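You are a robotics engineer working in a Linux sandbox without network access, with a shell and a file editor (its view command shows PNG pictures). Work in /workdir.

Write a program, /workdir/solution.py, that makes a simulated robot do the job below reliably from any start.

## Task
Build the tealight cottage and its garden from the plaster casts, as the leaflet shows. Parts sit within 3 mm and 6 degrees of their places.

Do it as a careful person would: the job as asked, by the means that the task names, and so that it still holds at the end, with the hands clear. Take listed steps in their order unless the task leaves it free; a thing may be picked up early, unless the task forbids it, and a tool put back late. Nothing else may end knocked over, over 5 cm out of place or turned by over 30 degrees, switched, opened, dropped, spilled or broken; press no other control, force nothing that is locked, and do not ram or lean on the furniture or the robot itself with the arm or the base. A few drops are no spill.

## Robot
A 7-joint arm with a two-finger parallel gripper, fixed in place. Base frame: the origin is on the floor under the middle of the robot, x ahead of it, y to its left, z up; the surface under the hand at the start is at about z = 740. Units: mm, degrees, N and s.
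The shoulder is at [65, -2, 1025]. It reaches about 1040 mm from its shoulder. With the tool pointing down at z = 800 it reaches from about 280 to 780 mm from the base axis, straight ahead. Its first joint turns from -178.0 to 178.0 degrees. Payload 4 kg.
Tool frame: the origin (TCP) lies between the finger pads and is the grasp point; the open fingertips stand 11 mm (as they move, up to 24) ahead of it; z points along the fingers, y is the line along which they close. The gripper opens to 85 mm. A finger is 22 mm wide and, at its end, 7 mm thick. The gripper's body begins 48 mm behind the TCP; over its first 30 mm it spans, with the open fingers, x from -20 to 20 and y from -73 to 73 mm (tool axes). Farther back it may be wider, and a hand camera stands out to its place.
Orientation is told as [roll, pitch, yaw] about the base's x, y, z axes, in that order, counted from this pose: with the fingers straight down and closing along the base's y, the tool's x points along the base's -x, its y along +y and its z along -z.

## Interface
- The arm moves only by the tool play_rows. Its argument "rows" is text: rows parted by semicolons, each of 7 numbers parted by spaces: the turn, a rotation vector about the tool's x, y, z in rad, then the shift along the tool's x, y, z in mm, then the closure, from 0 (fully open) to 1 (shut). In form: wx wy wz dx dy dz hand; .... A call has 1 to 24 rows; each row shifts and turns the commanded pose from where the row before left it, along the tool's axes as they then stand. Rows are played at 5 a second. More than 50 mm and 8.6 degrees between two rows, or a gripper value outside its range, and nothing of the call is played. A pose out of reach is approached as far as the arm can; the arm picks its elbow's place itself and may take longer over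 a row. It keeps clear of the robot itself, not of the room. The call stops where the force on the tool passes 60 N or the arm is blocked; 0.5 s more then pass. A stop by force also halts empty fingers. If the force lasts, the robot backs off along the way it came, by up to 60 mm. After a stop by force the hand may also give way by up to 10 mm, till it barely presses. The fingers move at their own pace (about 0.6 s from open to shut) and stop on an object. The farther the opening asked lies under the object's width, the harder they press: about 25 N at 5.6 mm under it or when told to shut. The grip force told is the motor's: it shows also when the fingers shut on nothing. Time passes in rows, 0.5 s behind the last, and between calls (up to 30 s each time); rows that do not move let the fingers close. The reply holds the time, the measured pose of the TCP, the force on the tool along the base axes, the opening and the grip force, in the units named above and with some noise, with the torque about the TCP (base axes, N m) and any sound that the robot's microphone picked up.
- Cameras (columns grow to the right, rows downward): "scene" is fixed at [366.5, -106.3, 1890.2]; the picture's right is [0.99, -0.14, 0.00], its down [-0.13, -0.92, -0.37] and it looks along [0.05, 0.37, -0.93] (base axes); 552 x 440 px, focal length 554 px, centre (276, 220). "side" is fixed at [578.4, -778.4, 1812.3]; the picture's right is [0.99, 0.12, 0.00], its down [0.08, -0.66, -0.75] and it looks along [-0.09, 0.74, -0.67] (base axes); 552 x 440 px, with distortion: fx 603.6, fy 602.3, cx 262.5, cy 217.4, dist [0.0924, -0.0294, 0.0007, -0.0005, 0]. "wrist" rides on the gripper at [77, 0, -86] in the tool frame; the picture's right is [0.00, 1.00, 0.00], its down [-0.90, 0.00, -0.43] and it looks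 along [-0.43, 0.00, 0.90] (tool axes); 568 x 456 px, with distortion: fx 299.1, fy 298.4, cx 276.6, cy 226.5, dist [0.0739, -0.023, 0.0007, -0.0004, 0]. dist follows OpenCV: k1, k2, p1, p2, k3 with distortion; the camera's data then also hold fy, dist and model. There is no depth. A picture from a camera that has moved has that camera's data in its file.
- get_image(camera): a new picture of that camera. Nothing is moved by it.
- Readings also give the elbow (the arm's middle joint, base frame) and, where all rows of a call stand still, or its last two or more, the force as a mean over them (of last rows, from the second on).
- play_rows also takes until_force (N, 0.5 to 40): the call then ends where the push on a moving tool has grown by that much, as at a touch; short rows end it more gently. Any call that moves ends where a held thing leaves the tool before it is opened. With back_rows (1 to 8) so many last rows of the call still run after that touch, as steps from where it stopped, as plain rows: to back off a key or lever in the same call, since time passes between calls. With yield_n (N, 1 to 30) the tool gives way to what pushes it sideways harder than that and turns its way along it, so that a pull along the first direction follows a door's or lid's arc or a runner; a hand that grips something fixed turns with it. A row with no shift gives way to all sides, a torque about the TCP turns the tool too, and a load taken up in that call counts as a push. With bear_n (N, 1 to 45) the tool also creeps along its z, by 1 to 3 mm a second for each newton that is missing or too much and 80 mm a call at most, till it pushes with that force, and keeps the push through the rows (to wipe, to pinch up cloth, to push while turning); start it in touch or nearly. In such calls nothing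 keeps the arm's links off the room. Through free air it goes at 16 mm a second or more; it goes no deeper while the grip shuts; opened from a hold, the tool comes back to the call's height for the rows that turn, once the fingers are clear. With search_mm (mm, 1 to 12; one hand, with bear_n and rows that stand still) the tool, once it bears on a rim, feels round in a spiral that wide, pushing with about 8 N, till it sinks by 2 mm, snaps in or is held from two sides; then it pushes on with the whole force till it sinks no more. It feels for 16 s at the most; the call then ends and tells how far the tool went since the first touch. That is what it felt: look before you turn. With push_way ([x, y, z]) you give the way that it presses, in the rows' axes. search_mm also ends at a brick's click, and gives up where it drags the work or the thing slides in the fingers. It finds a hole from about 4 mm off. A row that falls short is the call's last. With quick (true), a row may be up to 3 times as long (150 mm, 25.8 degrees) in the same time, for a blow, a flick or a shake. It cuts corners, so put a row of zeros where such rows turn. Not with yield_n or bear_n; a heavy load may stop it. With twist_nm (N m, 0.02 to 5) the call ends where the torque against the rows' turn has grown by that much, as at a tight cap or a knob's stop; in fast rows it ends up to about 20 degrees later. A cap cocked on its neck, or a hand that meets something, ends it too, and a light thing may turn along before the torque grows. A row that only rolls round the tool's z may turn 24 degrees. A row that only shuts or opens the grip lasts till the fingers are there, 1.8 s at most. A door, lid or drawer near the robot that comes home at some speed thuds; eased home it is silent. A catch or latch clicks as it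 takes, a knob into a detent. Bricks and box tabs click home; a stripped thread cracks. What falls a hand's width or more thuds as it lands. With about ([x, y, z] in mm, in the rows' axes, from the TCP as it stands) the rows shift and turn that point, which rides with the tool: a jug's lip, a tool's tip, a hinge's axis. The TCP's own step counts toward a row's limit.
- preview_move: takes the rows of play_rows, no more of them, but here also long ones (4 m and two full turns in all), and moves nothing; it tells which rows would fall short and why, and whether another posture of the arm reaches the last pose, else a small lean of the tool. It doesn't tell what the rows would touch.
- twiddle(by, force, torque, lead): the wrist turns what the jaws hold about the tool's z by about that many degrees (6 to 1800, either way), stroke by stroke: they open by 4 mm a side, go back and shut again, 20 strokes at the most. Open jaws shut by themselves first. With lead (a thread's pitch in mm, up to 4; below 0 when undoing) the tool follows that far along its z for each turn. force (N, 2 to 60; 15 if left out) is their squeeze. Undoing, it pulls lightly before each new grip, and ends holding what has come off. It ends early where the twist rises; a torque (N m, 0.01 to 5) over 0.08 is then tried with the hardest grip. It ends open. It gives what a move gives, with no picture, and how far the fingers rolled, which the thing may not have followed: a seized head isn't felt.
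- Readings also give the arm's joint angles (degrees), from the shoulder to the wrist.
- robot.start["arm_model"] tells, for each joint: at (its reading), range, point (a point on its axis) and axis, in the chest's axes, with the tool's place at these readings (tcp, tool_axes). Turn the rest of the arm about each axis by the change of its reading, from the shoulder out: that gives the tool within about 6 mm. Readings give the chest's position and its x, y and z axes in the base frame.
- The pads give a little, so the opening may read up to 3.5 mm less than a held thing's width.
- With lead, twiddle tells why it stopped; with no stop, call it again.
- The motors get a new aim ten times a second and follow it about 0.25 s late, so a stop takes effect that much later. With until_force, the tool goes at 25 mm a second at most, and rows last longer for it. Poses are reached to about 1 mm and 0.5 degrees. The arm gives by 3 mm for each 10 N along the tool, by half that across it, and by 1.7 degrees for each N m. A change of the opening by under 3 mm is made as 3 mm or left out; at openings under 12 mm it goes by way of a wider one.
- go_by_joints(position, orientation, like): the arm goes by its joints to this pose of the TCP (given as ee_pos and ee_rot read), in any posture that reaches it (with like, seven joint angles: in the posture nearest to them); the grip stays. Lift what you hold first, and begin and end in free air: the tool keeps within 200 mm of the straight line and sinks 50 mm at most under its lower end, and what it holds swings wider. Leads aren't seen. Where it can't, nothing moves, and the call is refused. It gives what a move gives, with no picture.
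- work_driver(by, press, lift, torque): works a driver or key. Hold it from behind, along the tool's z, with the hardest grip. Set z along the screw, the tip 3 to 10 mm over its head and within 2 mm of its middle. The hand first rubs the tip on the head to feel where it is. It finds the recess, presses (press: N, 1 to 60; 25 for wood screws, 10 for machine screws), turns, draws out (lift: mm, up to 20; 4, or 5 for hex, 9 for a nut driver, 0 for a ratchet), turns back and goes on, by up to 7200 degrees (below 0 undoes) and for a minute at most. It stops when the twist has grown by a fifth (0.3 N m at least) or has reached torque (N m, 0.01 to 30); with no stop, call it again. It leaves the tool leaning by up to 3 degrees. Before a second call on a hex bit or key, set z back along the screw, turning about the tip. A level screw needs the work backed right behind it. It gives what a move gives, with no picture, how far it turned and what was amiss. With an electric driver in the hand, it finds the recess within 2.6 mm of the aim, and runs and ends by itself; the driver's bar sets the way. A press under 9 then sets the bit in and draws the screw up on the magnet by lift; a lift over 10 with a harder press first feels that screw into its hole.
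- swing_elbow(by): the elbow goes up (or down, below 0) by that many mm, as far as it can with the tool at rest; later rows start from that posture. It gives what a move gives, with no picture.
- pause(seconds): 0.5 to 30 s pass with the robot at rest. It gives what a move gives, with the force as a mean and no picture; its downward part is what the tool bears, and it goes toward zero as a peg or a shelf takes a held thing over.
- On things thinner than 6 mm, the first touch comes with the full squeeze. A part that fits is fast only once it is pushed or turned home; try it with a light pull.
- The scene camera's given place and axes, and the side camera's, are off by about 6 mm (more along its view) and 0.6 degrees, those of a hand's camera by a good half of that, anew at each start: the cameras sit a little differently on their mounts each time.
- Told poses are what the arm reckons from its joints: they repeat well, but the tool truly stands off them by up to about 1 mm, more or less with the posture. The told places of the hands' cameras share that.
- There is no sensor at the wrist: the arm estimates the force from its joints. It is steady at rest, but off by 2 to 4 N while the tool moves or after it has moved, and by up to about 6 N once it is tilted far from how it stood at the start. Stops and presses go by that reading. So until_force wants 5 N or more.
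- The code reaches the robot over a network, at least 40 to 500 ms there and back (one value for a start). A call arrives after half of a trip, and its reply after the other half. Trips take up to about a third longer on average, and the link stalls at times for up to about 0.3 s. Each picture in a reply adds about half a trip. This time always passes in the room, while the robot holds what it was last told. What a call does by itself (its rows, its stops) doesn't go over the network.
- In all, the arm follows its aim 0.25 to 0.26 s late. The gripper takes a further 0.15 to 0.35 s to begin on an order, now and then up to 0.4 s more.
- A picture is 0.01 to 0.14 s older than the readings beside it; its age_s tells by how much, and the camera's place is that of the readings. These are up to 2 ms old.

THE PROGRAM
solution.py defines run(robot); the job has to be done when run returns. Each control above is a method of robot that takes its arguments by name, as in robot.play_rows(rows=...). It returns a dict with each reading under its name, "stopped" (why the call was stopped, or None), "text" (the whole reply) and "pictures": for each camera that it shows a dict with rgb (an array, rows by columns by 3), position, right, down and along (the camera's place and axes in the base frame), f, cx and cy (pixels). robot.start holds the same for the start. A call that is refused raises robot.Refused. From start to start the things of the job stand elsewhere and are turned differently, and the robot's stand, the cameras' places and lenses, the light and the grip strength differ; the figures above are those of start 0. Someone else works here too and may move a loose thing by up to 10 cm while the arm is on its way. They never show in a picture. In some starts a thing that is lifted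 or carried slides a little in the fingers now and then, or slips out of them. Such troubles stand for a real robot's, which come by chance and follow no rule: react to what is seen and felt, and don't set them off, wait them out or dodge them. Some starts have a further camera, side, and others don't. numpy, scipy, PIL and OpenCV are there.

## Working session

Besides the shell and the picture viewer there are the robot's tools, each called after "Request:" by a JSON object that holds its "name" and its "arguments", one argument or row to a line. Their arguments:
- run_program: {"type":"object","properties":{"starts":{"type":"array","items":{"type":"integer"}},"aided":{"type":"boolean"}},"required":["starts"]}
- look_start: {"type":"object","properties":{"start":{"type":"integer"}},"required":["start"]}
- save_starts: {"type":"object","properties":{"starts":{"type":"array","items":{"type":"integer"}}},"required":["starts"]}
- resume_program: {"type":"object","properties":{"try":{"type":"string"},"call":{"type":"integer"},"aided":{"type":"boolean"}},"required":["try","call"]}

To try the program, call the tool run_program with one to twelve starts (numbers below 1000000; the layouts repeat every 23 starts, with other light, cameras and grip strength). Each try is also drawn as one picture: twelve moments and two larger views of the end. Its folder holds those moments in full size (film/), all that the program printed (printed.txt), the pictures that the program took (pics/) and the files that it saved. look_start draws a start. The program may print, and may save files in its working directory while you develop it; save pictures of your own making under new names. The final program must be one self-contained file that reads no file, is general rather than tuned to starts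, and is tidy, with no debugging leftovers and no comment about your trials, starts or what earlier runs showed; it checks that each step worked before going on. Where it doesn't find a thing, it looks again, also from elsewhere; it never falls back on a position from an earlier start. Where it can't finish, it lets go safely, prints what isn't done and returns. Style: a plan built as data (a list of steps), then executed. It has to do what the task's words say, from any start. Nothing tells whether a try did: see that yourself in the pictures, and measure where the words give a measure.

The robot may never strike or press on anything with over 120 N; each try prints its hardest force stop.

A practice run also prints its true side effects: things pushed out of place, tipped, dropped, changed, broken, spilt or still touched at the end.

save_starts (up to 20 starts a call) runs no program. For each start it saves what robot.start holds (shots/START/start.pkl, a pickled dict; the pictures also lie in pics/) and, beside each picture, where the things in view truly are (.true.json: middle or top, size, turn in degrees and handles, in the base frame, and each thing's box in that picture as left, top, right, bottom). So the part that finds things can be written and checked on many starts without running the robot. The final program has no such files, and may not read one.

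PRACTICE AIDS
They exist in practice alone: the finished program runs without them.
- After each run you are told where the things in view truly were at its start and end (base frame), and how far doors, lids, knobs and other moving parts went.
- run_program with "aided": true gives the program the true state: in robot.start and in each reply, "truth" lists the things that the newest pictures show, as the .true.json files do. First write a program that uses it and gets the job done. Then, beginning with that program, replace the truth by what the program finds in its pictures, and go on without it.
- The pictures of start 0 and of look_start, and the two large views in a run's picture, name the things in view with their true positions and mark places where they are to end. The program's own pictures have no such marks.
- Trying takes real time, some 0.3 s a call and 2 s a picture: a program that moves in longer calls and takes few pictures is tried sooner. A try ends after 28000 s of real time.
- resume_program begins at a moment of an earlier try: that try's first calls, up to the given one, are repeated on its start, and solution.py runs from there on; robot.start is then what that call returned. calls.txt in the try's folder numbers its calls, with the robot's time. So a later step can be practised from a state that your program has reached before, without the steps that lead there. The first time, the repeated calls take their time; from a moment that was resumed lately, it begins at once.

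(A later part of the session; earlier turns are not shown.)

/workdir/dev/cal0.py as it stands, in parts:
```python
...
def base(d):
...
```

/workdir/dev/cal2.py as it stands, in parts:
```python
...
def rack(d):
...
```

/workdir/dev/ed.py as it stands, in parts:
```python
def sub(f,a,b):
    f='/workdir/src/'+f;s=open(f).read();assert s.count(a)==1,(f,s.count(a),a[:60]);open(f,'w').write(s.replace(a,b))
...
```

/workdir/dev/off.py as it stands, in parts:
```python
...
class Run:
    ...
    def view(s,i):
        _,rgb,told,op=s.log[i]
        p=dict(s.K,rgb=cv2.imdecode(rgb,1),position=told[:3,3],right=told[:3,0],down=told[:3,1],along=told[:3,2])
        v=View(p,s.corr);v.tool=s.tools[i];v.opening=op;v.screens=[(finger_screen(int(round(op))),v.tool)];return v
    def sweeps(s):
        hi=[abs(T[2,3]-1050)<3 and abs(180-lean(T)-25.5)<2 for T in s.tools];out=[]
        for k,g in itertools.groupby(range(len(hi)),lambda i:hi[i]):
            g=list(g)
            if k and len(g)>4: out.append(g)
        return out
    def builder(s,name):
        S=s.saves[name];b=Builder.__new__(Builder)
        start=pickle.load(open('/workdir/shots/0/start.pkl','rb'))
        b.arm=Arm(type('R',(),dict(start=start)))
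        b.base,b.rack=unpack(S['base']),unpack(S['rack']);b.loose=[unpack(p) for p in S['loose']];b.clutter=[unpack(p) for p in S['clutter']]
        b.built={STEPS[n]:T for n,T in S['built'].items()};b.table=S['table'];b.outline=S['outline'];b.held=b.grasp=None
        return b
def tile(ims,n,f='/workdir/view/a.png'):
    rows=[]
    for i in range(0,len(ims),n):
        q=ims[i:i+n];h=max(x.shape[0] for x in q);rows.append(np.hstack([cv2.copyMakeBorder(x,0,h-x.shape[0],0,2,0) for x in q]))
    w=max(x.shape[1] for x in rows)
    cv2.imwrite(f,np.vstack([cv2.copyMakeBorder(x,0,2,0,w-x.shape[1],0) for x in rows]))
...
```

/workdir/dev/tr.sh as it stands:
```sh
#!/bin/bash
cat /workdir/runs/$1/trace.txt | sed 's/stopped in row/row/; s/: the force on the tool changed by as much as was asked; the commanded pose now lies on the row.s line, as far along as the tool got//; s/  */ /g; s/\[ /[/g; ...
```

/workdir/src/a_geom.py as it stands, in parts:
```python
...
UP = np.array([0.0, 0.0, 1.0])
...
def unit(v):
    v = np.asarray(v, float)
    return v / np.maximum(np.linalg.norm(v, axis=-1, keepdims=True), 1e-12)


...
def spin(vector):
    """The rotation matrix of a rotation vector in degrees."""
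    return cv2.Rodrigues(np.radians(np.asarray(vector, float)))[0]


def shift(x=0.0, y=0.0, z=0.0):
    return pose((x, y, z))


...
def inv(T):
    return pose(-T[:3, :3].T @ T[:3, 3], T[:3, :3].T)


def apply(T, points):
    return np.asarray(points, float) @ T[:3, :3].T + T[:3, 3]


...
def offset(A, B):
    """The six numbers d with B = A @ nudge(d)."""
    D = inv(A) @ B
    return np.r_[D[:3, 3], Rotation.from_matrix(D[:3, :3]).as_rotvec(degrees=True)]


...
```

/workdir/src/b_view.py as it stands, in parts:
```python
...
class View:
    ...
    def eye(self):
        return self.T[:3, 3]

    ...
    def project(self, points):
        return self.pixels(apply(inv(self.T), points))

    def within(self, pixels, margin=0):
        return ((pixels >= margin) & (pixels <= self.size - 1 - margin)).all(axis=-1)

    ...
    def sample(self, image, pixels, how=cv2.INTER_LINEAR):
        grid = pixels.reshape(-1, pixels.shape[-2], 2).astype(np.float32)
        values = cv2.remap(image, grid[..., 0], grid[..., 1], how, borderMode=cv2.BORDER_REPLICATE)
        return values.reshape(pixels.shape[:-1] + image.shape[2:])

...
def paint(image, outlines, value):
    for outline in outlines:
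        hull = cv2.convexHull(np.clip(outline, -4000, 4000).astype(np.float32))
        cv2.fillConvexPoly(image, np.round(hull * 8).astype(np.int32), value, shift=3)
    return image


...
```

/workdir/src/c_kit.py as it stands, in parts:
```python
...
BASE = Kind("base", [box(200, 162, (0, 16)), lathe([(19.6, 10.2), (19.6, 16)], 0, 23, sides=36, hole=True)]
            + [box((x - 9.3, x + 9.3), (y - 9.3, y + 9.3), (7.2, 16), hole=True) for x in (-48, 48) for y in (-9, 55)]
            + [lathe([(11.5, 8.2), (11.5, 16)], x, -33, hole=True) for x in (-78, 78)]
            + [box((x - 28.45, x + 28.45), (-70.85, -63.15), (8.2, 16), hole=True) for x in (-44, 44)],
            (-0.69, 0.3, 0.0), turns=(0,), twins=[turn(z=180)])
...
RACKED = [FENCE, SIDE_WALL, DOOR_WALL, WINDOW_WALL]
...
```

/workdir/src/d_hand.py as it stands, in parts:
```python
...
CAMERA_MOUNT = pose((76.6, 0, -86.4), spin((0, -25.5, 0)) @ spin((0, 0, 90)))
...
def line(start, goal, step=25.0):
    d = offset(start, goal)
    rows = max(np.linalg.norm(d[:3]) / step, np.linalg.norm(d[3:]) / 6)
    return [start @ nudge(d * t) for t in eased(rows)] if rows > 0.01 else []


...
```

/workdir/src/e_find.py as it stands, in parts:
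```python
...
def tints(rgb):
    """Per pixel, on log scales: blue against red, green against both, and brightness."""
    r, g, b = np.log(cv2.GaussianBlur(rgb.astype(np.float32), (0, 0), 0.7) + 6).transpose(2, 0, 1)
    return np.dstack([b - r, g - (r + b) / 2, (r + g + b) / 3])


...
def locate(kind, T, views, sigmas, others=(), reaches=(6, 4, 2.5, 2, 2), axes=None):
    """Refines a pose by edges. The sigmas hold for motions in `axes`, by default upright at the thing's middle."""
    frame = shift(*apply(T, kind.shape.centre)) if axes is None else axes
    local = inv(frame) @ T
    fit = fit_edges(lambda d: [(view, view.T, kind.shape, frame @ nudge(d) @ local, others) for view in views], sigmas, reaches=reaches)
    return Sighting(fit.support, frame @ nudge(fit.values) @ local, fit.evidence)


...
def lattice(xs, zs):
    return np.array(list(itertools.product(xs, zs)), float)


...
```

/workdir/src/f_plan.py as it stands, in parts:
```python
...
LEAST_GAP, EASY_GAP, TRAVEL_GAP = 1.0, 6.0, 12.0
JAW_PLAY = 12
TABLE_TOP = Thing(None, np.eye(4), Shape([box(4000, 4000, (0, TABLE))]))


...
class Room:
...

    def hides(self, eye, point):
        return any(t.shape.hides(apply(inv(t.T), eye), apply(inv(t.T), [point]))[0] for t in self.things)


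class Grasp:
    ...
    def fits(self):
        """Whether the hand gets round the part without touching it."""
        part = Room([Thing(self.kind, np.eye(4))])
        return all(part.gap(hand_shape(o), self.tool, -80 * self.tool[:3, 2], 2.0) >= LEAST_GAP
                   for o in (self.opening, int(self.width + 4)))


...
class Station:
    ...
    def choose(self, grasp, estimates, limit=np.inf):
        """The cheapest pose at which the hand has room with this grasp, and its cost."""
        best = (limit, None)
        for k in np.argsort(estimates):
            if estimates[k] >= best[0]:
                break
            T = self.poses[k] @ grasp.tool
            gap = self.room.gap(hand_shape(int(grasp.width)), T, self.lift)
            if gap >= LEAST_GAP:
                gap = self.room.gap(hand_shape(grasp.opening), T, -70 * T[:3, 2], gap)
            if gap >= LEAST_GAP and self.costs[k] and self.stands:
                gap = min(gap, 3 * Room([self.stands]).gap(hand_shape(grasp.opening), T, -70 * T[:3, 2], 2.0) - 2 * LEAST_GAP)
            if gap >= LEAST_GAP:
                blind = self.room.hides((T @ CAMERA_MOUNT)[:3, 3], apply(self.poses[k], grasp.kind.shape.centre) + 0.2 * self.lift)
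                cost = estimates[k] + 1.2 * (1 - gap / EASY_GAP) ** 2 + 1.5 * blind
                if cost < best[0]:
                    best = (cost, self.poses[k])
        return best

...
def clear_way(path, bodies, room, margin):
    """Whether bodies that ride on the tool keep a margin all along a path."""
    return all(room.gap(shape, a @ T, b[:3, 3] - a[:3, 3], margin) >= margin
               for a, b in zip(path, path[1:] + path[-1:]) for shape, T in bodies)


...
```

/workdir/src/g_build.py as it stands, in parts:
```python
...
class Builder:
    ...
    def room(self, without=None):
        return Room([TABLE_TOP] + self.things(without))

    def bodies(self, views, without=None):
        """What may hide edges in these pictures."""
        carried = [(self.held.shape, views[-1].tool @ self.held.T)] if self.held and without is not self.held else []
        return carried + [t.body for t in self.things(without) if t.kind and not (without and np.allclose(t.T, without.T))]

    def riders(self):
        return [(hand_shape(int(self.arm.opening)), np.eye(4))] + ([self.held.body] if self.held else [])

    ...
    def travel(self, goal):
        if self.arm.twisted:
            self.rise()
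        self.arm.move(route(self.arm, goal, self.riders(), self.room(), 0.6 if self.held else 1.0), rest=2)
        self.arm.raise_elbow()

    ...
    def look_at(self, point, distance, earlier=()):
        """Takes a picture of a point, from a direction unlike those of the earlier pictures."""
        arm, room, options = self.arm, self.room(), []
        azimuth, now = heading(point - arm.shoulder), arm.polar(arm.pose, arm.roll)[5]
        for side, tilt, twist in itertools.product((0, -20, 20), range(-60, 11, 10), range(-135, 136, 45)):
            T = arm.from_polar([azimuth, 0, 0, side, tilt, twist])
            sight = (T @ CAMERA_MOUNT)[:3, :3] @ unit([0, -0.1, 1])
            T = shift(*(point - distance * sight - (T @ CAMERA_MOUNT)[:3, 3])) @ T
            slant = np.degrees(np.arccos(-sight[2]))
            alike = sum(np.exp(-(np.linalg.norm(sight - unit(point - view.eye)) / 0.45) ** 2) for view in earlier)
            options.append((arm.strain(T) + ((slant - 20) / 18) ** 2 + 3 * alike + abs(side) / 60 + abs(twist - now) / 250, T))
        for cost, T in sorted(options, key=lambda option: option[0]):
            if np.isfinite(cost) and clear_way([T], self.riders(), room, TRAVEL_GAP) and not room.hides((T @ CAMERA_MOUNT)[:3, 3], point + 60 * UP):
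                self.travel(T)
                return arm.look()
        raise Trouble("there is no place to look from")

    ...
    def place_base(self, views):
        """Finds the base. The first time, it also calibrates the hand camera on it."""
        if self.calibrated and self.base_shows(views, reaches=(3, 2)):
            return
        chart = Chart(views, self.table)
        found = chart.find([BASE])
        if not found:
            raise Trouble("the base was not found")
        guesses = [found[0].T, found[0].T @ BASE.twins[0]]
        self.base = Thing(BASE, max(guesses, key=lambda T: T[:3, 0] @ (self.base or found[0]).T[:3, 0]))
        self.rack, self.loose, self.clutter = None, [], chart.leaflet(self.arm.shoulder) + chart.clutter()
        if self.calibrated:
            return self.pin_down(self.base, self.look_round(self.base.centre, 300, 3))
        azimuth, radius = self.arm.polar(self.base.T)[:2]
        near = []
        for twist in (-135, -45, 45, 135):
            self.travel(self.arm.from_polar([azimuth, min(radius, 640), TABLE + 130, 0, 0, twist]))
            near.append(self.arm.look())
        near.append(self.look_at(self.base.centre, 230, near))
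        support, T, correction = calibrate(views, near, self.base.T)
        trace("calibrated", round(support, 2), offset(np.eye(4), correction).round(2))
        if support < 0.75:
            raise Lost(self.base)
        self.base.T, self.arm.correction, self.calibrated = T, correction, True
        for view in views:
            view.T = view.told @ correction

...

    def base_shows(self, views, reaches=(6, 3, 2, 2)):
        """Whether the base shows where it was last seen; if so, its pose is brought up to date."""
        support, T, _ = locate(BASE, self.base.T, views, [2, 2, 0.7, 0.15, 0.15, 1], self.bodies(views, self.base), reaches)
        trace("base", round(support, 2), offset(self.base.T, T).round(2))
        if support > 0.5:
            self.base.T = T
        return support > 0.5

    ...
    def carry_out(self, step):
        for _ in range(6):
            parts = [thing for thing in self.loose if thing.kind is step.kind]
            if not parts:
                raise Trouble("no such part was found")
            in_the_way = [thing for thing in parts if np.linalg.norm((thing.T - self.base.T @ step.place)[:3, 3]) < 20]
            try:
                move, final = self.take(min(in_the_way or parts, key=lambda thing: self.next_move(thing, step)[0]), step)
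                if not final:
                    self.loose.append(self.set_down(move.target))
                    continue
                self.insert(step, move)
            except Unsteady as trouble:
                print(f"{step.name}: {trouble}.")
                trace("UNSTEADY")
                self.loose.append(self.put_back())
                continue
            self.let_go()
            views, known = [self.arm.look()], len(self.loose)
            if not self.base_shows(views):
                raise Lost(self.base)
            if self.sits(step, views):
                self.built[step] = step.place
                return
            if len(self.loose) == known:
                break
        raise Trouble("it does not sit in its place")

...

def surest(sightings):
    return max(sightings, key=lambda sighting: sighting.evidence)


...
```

View /workdir/view/a.png

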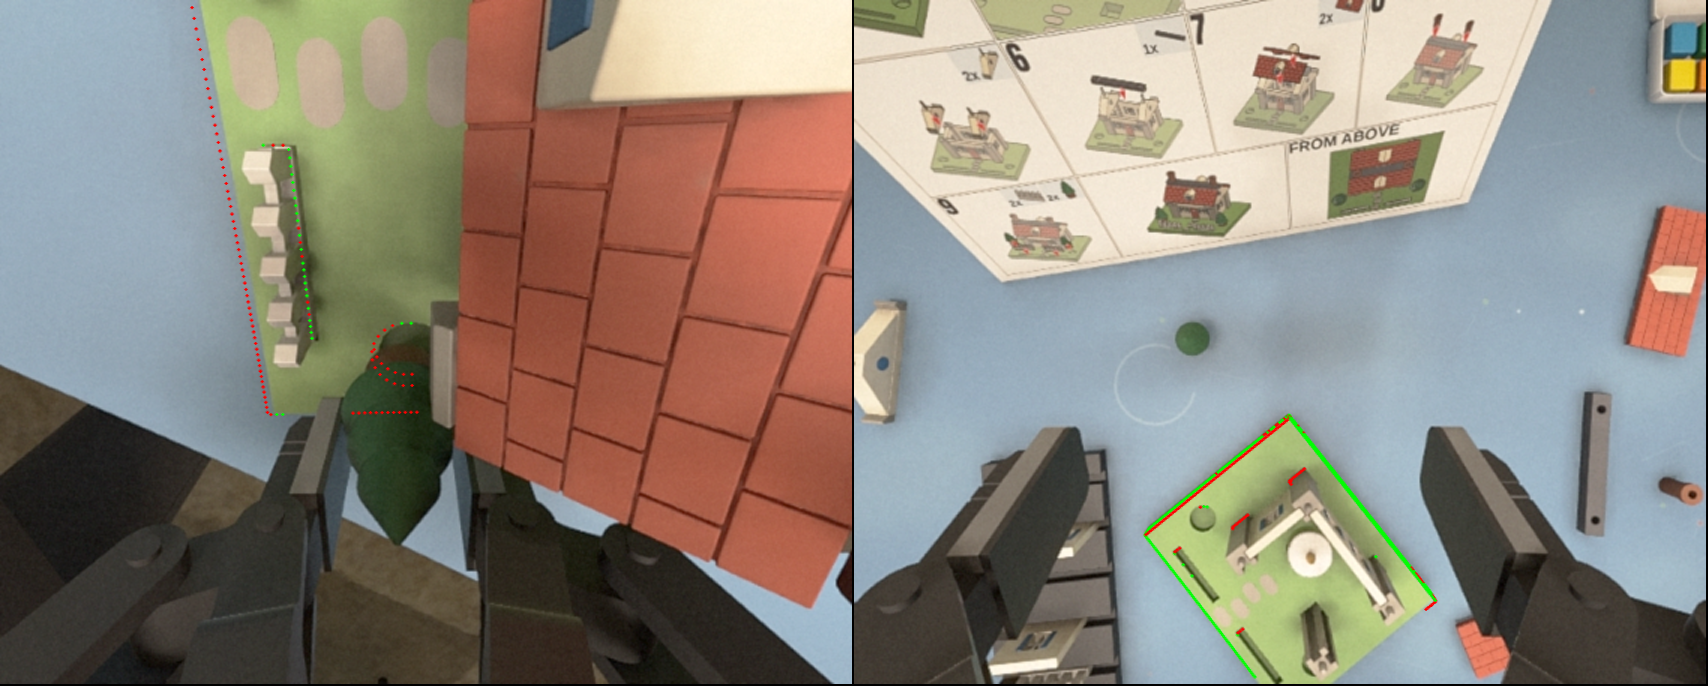

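```bash
cd /workdir && dev/tr.sh 030_start29 | grep -E "^(STEP|base|calibrated)" | awk '/^STEP/{printf "\n%s: ",$0;n=0;next} n++<3{printf "%s | ",$0}' | cut -c1-200 | head -24; cat > dev/q2.py <<'EOF'
exec(open('/workdir/dev/off.py').read())
for r in sys.argv[1:]:
    R=Run(r);T0=R.saves['tealight']['base'][1];print(r,offset(np.eye(4),R.corr))
    for k,S in R.saves.items(): print('  ',k,offset(T0,S['base'][1]),S['bias'])
EOF
python3 dev/q2.py 030_start29
```

```text
calibrated 0.95 [3.03 -2.11 6.78 -0.22 0.25 0.56] | 
STEP tealight @52: base 0.97 [-0.39 0.12 -0.19 0.01 -0.11 0.01] | base 0.97 [-0.07 0.04 0.12 0.01 -0.01 0.01] | base 0.92 [0.09 -0.09 -0.03 0.02 0.01 -0.01] | 
STEP front left post @75: base 0.98 [0.49 -1.01 0.42 0.04 0.01 -0.] | base 0.98 [-0.13 0.3 0.02 0.05 -0. -0.02] | base 0.94 [0.06 -0.07 0.05 0. -0.01 0.01] | 
STEP front right post @98: base 0.97 [0.28 1.35 -0.24 0. -0. 0.02] | base 0.98 [-0.1 -0.23 0.11 0.01 -0.02 0.] | base 0.98 [-0.02 0.07 -0.28 0.02 0.04 -0.01] | 
STEP back right post @124: base 0.97 [-0.93 0.24 -0.45 -0.07 -0.01 -0.01] | base 0.96 [-0.09 0.15 -0.03 -0.02 0.02 -0.03] | base 0.93 [0.08 -0.17 -0.16 -0.01 0.02 0.] | 
STEP back left post @154: base 0.97 [-0.2 -1.56 0.5 0.07 -0.03 0.04] | base 0.98 [0.33 -0.13 0.06 0.03 0.01 -0.04] | base 0.97 [-0.22 0.16 -0.06 0.04 -0.01 -0.] | 
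STEP window wall @188: base 0.39 [0.2 0.26 -0.83 0. -0.01 0.63] | base 0.98 [-0.68 0.01 -0.23 0.06 -0.04 -0.09] | base 0.98 [0.11 -0.18 0.31 0.01 -0.02 0.] | 
STEP left wall @278: base 0.97 [0.59 -0.43 -0.01 -0.01 0.04 -0.02] | base 0.97 [-0.17 -0.14 -0.15 -0.02 -0. 0.] | base 0.98 [-0.08 0.14 0.03 0. 0.01 -0.] | 
STEP right wall @311: base 0.45 [-0.08 -0.92 -1.33 0.04 0.21 0.39] | base 0.96 [-0.25 0.72 -0.35 0.06 -0.06 -0.06] | base 0.96 [-0.15 -0.04 -0.17 0.04 -0.03 0.01] | 
STEP door wall @407: base 0.98 [0.84 -0.65 0.29 0.02 0.04 0.02] | base 0.97 [-0.31 -0.16 -0.02 -0.01 0.01 -0.02] | base 0.96 [-0.12 -0.12 -0.05 -0. -0. 0.03] | 
STEP left gable @431: base 0.96 [-0.18 -0.39 0.07 -0.06 -0.08 -0.03] | base 0.97 [0.22 -0.07 -0.29 0.03 -0.03 0.01] | base 0.97 [-0. -0.1 0.12 0. -0.02 0.] | 
STEP right gable @463: base 0.95 [-0.49 1.18 0.04 -0. 0.03 -0.] | base 0.92 [-0.19 0.03 -0.13 0. 0.02 0.01] | base 0.93 [-0.01 0.02 0.32 -0.01 0.04 0.03] | 
STEP ridge @492: base 0.97 [0.34 -0.59 -0. -0.01 -0.01 -0.02] | base 0.97 [-0.08 -0.09 0.05 0.01 0.01 0.02] | base 0.97 [0.06 -0.01 0.13 -0.01 -0.01 0.01] | 
STEP back slab @523: base 0.94 [-0.05 0.25 0.17 0. -0.01 -0.04] | base 0.87 [-0.21 -0.2 -0.19 0.02 -0.01 0.02] | base 0.9 [-0.06 -0.4 0.02 -0. -0. -0.02] | 
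STEP front slab @558: base 0.97 [-0.26 -0.22 0.36 0.03 0.15 0.02] | base 0.97 [0.06 -0.06 0.13 0.02 0.11 0.04] | base 0.97 [0.02 0.03 -0.09 0. 0.06 0.02] | 
STEP left chimney pot @614: base 0.98 [0.22 -0.36 0.05 -0.04 -0.09 -0.09] | base 0.98 [-0.15 0. -0.16 -0.03 -0.08 0.01] | base 0.97 [0.24 -0.14 0.19 -0.02 -0.04 0.] | 
STEP right chimney pot @642: base 0.96 [-0.45 0.99 -0.07 0.01 -0. 0.01] | base 0.97 [-0.09 0.13 -0.17 0.01 0.02 0.03] | base 0.92 [0.05 0.02 -0.1 0.02 0. -0.03] | 
STEP left fence @671: base 0.95 [0.82 -1.39 -0.08 0.04 -0.02 -0.02] | base 0.95 [0.09 0.13 0.07 0.08 0.03 0.03] | base 0.96 [0.15 -0.07 -0.03 0.02 0.01 0.01] | 
STEP right fence @698: base 0.95 [0. 1.06 0.12 -0.02 0.04 0.01] | base 0.96 [-0.08 0.07 0.08 0.01 0.01 -0.] | base 0.97 [0.28 -0.01 -0.08 0.04 -0. 0.] | 
STEP left fir @728: base 0.93 [-0.72 -1.84 0.59 -0. -0.08 0.05] | base 0.92 [0.03 0.02 -0.32 0. -0.06 -0.07] | base 0.95 [0.09 -0.11 0.24 0. -0.06 0.04] | 
STEP right fir @762: base 0.37 [-0.57 0.26 -0.1 0.01 0.02 1.09] | base 0.45 [-0.66 0.21 0.37 -0.01 -0.01 0.01] | base 0.48 [-0.42 0.2 1.05 0.08 -0.07 0.09] | 
030_start29 [ 3.03 -2.11  6.78 -0.22  0.25  0.56]
   tealight [0. 0. 0. 0. 0. 0.] [ 0.72 -0.27 -0.17]
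   front left post [-0.37  0.07 -0.1   0.04 -0.11  0.01] [ 0.41 -0.39  0.17]
   front right post [ 0.05 -0.71  0.4   0.14 -0.1   0.  ] [0.61 0.03 0.24]
   back right post [ 0.41  0.55  0.33  0.16 -0.11  0.03] [0.48 0.07 0.51]
   back left post [-0.53  0.78 -0.32  0.06 -0.09 -0.  ] [ 0.34 -0.3   0.16]
   window wall [-0.58 -0.66  0.26  0.17 -0.14  0.02] [0.41 0.17 0.48]
   T0 [-0.58 -0.66  0.26  0.17 -0.14  0.02] [ 0.12 -0.04  0.39]
   left wall [-0.61  0.02  0.08  0.16 -0.11  0.02] [0.47 0.22 0.43]
   right wall [-0.23 -0.42  0.15  0.11 -0.04 -0.02] [0.24 0.01 0.19]
   T1 [-0.23 -0.42  0.15  0.11 -0.04 -0.02] [ 0.74 -0.58 -0.06]
   door wall [-0.27  0.77  0.09  0.11 -0.17 -0.  ] [ 0.74 -0.15 -0.03]
   left gable [ 0.14 -0.16  0.3   0.11 -0.12  0.03] [0.43 0.24 0.29]
   right gable [ 0.06 -0.55  0.07  0.06 -0.27 -0.01] [ 0.59 -0.06  0.09]
   ridge [-0.27  0.76  0.17  0.08 -0.11  0.01] [ 0.92 -0.32 -0.04]
   back slab [-0.22  0.04 -0.04  0.07 -0.11  0.02] [0.33 0.21 0.05]
   front slab [-0.26  0.21 -0.16  0.12 -0.15 -0.01] [ 0.22 -0.11  0.27]
   left chimney pot [-0.29  0.08  0.27  0.18  0.21  0.07] [ 0.37 -0.02  0.12]
   right chimney pot [ 0.07 -0.37  0.29  0.08 -0.04 -0.02] [0.38 0.19 0.43]
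   left fence [-0.23  0.81  0.22  0.11 -0.01  0.01] [ 1.   -0.36  0.29]
   right fence [ 0.81 -0.5  -0.06  0.2  -0.02  0.03] [ 0.35 -0.12 -0.05]
   left fir [1.05 0.64 0.   0.2  0.05 0.01] [ 0.   -0.11 -0.04]
   right fir [ 0.43 -1.01  0.51  0.23 -0.15  0.05] [0.67 0.01 0.41]
   T2 [ 0.43 -1.01  0.51  0.23 -0.15  0.05] [0.57 0.16 0.51]
   T3 [ 0.5  -1.05  0.    0.    0.    0.03] [ 0.31 -0.    0.55]
   T4 [ 0.63 -0.85  0.    0.    0.    0.31] [ 1.   -0.1   0.28]
   T5 [ 0.22 -0.3   0.    0.    0.   -0.07] [0.42 0.19 0.49]
   T6 [-0.49 -0.82  0.    0.    0.   -0.07] [ 0.95 -0.27  0.12]
   T7 [ 0.43 -0.01  0.    0.    0.    0.06] [0.62 0.11 0.67]
```

```bash
cd /workdir && cat > dev/q3.py <<'EOF'
exec(open('/workdir/dev/off.py').read())
ims=[]
for r in ['030_start19','030_start22']:
    R=Run(r);b=R.builder('window wall')
    idx=[i for i in range(min(len(R.log),75))]
    for t in b.loose:
        if t.kind in RACKED[1:]:
          for side in (1,-1):
            best=None
            for i in idx:
                v=R.view(i);e=apply(inv(t.T),v.eye)-(0,0,28)
                L=np.ptp(t.shape.corners[:,0])/2
                C=apply(t.T,[(x,3.4*side,z) for x in (-L,L) for z in (10,55.4)])
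                if e[1]*side>0 and v.within(v.project(C),3).all() and not v.screens[0][0].hides(apply(inv(v.tool),v.eye),apply(inv(v.tool),C)).any():
                    q=min(abs(unit(e)[1]),0.45)/np.linalg.norm(e)**2
                    if not best or q>best[0]: best=(q,v)
            if best:
                v=best[1];X,Z=np.meshgrid(np.arange(-45,45,.3),np.arange(57,-2,-.3))
                im=v.sample(v.rgb,v.project(apply(t.T,np.dstack([X,0*X+3.4*side,Z]))),cv2.INTER_CUBIC)
                im=np.clip((im[:,:,::-1]/255.)**0.7*255,0,255).astype('uint8')
                for z in range(0,56,10): cv2.line(im,(0,int((57-z)/.3)),(8,int((57-z)/.3)),(0,255,255))
                cv2.putText(im,t.kind.name+str(side),(3,14),0,0.5,(0,255,255),1);ims.append(im)
tile(ims,4)
EOF
python3 dev/q3.py
```

```text
(no output)
```

View /workdir/view/a.png

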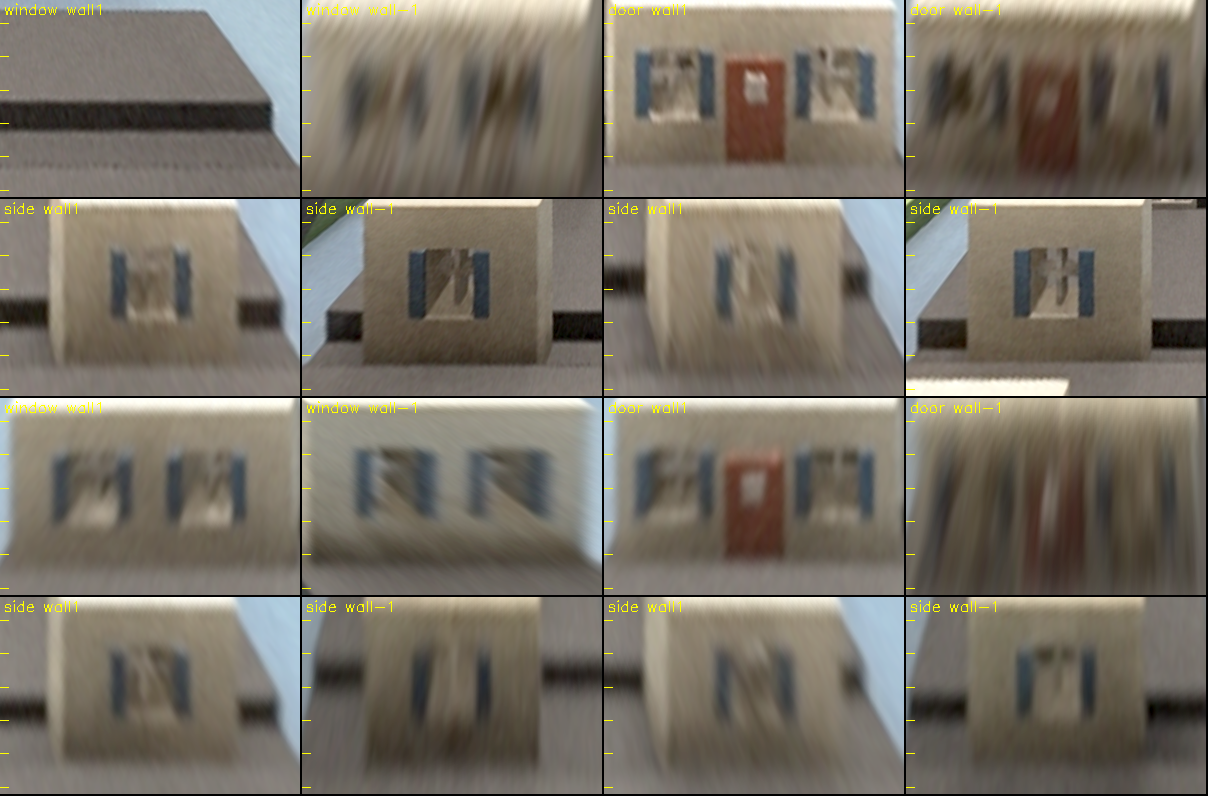

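```bash
cd /workdir && cat dev/ed.py && cat > dev/e1.py <<'EOF'
exec(open('/workdir/dev/ed.py').read())
sub('g_build','''        for cost, T in sorted(options, key=lambda option: option[0]):
            if np.isfinite(cost) and clear_way([T], self.riders(), room, TRAVEL_GAP) and not room.hides((T @ CAMERA_MOUNT)[:3, 3], point + 60 * UP):
                self.travel(T)
''','''        options = [T for cost, T in sorted(options, key=lambda option: option[0]) if np.isfinite(cost)]
        for height, T in itertools.product((60, 150), options):
            if not room.hides(T, [point + height * UP]) and clear_way([T], self.riders(), room, TRAVEL_GAP):
                self.travel(T)
''')
sub('f_plan','''    def hides(self, eye, point):
        return any(t.shape.hides(apply(inv(t.T), eye), apply(inv(t.T), [point]))[0] for t in self.things)
''','''    def hides(self, tool, points):
        """The share of some points that the hand camera can't see from a pose of the tool."""
        eye = apply(tool, CAMERA_MOUNT[:3, 3])
        return np.any([t.shape.hides(apply(inv(t.T), eye), apply(inv(t.T), points)) for t in self.things], axis=0).mean()
''')
sub('f_plan','''                blind = self.room.hides((T @ CAMERA_MOUNT)[:3, 3], apply(self.poses[k], grasp.kind.shape.centre) + 0.2 * self.lift)
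''','''                middle = apply(self.poses[k], grasp.kind.shape.centre) + 0.2 * self.lift
                blind = self.room.hides(T, [middle]) + self.room.hides(T, middle + SURROUNDINGS)
''')
sub('f_plan','''JAW_PLAY = 12
''','''JAW_PLAY = 12
SURROUNDINGS = np.array([spin((0, 0, angle)) @ (35, 0, 0) for angle in range(0, 360, 45)])
''')
sub('g_build','''        support, T, _ = locate(BASE, self.base.T, views, [2, 2, 0.7, 0.15, 0.15, 1], self.bodies(views, self.base), reaches)
        trace("base",''','''        others, fits = self.bodies(views, self.base), []
        for x, y in lattice((0, -2, 2), (0, -2, 2)):
            fits.append(locate(BASE, self.base.T @ shift(x, y), views, [2, 2, 0.7, 0.15, 0.15, 1], others, (6, 3, 2, 2)))
            if fits[-1].support > 0.8:
                break
        support, T, _ = surest(fits)
        trace("base",''')
sub('g_build','def base_shows(self, views, reaches=(6, 3, 2, 2)):','def base_shows(self, views):')
sub('g_build','self.base_shows(views, reaches=(3, 2))','self.base_shows(views)')
EOF
python3 dev/e1.py; cat > dev/q1.py <<'EOF'
exec(open('/workdir/dev/off.py').read())
def trace(*w,show=None): print(*w)
R=Run('030_start29')
b=R.builder('T2');b.base_shows([R.view(236)])
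sw=R.sweeps();print(len(sw))
for nm,s in (('T0',sw[1]),('T1',sw[2]),('T2',sw[3])):
    b=R.builder(nm);t=time.time();b.base_shows([R.view(i) for i in s]);print(time.time()-t)
EOF
python3 dev/q1.py
```

```text
def sub(f,a,b):
    f='/workdir/src/'+f;s=open(f).read();assert s.count(a)==1,(f,s.count(a),a[:60]);open(f,'w').write(s.replace(a,b))
def cut(f,a,z,b):
    f='/workdir/src/'+f;s=open(f).read();i=s.index(a);j=s.index(z,i+1);open(f,'w').write(s[:i]+b+s[j:])
base 0.33 [-0.61  0.26 -0.08  0.01  0.02  1.11]
4
base 0.47 [ 1.14  0.15 -2.49  0.29  0.06  0.01]
0.5118005275726318
base 0.46 [ 0.08 -1.77 -0.1  -0.01 -0.01  0.38]
0.8123660087585449
base 0.47 [-0.69 -0.18 -1.34  0.19  0.59  0.5 ]
8.5748291015625Traceback (most recent call last):
  File "/workdir/dev/e1.py", line 2, in <module>
    sub('g_build','''        for cost, T in sorted(options, key=lambda option: option[0]):
    ~~~^^^^^^^^^^^^^^^^^^^^^^^^^^^^^^^^^^^^^^^^^^^^^^^^^^^^^^^^^^^^^^^^^^^^^^^^^^^^^^^^^^^
                if np.isfinite(cost) and clear_way([T], self.riders(), room, TRAVEL_GAP) and not room.hides((T @ CAMERA_MOUNT)[:3, 3], point + 60 * UP):
                ^^^^^^^^^^^^^^^^^^^^^^^^^^^^^^^^^^^^^^^^^^^^^^^^^^^^^^^^^^^^^^^^^^^^^^^^^^^^^^^^^^^^^^^^^^^^^^^^^^^^^^^^^^^^^^^^^^^^^^^^^^^^^^^^^^^^^^^^
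    ...<4 lines>...
                    self.travel(T)
                    ^^^^^^^^^^^^^^
    ''')
    ^^^^
  File "<string>", line 2, in sub
FileNotFoundError: [Errno 2] No such file or directory: '/workdir/src/g_build'
```

```bash
cd /workdir && cat > dev/ed.py <<'EOF'
import glob
def _f(f): return glob.glob('/workdir/src/'+f.replace('.py','')+'*.py')[0]
def sub(f,a,b):
    f=_f(f);s=open(f).read();assert s.count(a)==1,(f,s.count(a),a[:60]);open(f,'w').write(s.replace(a,b))
def cut(f,a,z,b):
    f=_f(f);s=open(f).read();i=s.index(a);j=s.index(z,i+1);open(f,'w').write(s[:i]+b+s[j:])
EOF
python3 dev/e1.py; python3 dev/q1.py
```

```text
base 0.76 [-0.27  2.14  0.14 -0.01 -0.01 -0.  ]
4
base 0.48 [ 1.7   0.18 -2.56  0.28 -0.01 -0.05]
3.425920009613037
base 0.47 [ 0.21 -1.82  0.21  0.04 -0.03  0.2 ]
5.07118558883667
base 0.47 [-1.2  -0.32 -0.93  0.33  0.89  0.69]
57.41454529762268
```

```bash
cd /workdir && cat > dev/e2.py <<'EOF'
exec(open('/workdir/dev/ed.py').read())
sub('g_build','''        if self.calibrated and self.base_shows(views):
            return
''','''        if self.calibrated and self.base_shows([most_central(views, self.base.centre)], level=True):
            return
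''')
sub('g_build','def base_shows(self, views):','def base_shows(self, views, level=False):')
sub('g_build','''        others, fits = self.bodies(views, self.base), []
        for x, y in lattice((0, -2, 2), (0, -2, 2)):
            fits.append(locate(BASE, self.base.T @ shift(x, y), views, [2, 2, 0.7, 0.15, 0.15, 1], others, (6, 3, 2, 2)))
''','''        others, fits = self.bodies(views, self.base), []
        sigmas = [2, 2, 0, 0, 0, 1] if level else [2, 2, 0.7, 0.15, 0.15, 1]
        for x, y in lattice((0, -2, 2), (0, -2, 2)):
            fits.append(locate(BASE, self.base.T @ shift(x, y), views, sigmas, others, (6, 3, 2, 2)))
''')
sub('g_build','''def surest(sightings):''','''def most_central(views, point):
    return min(views, key=lambda view: np.linalg.norm(view.project(point) - view.size * (0.5, 0.4)))


def surest(sightings):''')
EOF
python3 dev/e2.py; cat > dev/q1.py <<'EOF'
exec(open('/workdir/dev/off.py').read())
def trace(*w,show=None): print(*w)
for r in ('030_start29','030_start21','030_start22','030_start20'):
  R=Run(r)
  sw=R.sweeps();print(r,len(sw))
  for nm,s in list(zip(('T0','T1','T2'),sw[1:]))[:1 if r!='030_start29' else 3]:
    for lv in (True,False):
      b=R.builder(nm);t=time.time();b.base_shows([most_central([R.view(i) for i in s[:17]],b.base.centre)],lv)
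EOF
python3 dev/q1.py
```

```text
030_start29 4
base 0.95 [ 0.45  1.05 -0.    0.    0.    0.02]
base 0.96 [ 0.54  1.06  0.46 -0.    0.04  0.01]
base 0.98 [ 0.03  1.18 -0.    0.    0.    0.05]
base 0.98 [ 0.06  1.18  0.11 -0.01  0.03  0.05]
base 0.94 [-0.86  1.38 -0.    0.    0.    0.01]
base 0.94 [-0.86  1.39  0.11 -0.01  0.02  0.  ]
030_start21 10
base 0.97 [ 0.6   0.41 -0.   -0.    0.   -0.  ]
base 0.98 [ 0.63  0.4   0.16  0.   -0.   -0.01]
030_start22 2
base 0.95 [ 0.26  0.2  -0.   -0.    0.   -0.02]
base 0.95 [ 0.29  0.2   0.33  0.01 -0.01 -0.01]
030_start20 2
base 0.98 [-0.06  0.92  0.   -0.    0.   -0.04]
base 0.98 [-0.03  0.91  0.18  0.02  0.03 -0.04]
```

```bash
cd /workdir && cat > dev/e3.py <<'EOF'
exec(open('/workdir/dev/ed.py').read())
sub('g_build','self.base.centre)], level=True)','self.base.centre)])')
sub('g_build','def base_shows(self, views, level=False):','def base_shows(self, views):')
sub('g_build','''        sigmas = [2, 2, 0, 0, 0, 1] if level else [2, 2, 0.7, 0.15, 0.15, 1]
''','')
sub('g_build','views, sigmas, others, (6, 3, 2, 2)))','views, [2, 2, 0.7, 0.15, 0.15, 1], others, (6, 3, 2, 2)))')
EOF
python3 dev/e3.py; cat > dev/q4.py <<'EOF'
exec(open('/workdir/dev/off.py').read())
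ims=[]
for r,nm in (('030_start21','T1'),('030_start29','tealight'),('030_start22','tealight'),('030_start19','tealight')):
    R=Run(r);b=R.builder(nm);sw=R.sweeps()
    hi=set(sum(sw,[]))
    idx=[i for i in range(len(R.log)) if i not in hi and abs(np.linalg.norm(R.view(i).eye-b.rack.centre-20*UP)-270)<12 ] if r!='030_start21' else [87,88,89]
    v=R.view(idx[0]);t=tints(v.rgb)-b.table
    m=paint(np.zeros(v.rgb.shape[:2],'uint8'),[v.project(apply(b.rack.T,b.rack.shape.corners))],1)>0
    med=np.median(t[m],axis=0);print(r,idx[:4],med)
    x,y,w,h=cv2.boundingRect(m.astype('uint8'));s=np.s_[max(y-30,0):y+h+30,max(x-30,0):x+w+30]
    d=t-med
    ims+=[v.rgb[s][:,:,::-1].copy()]+[cv2.applyColorMap(np.clip(128+d[s][...,k]*g,0,255).astype('uint8'),cv2.COLORMAP_JET) for k,g in enumerate((300,600,100))]
tile(ims,4)
EOF
python3 dev/q4.py
```

```text
030_start21 [87, 88, 89] [-0.42 -0.02 -0.4 ]
030_start29 [15, 16, 17, 38] [-0.41 -0.02 -0.63]
030_start22 [13, 16, 17, 18] [-0.15 -0.02 -1.29]
030_start19 [14, 16, 17, 18] [-0.38 -0.03 -0.48]
```

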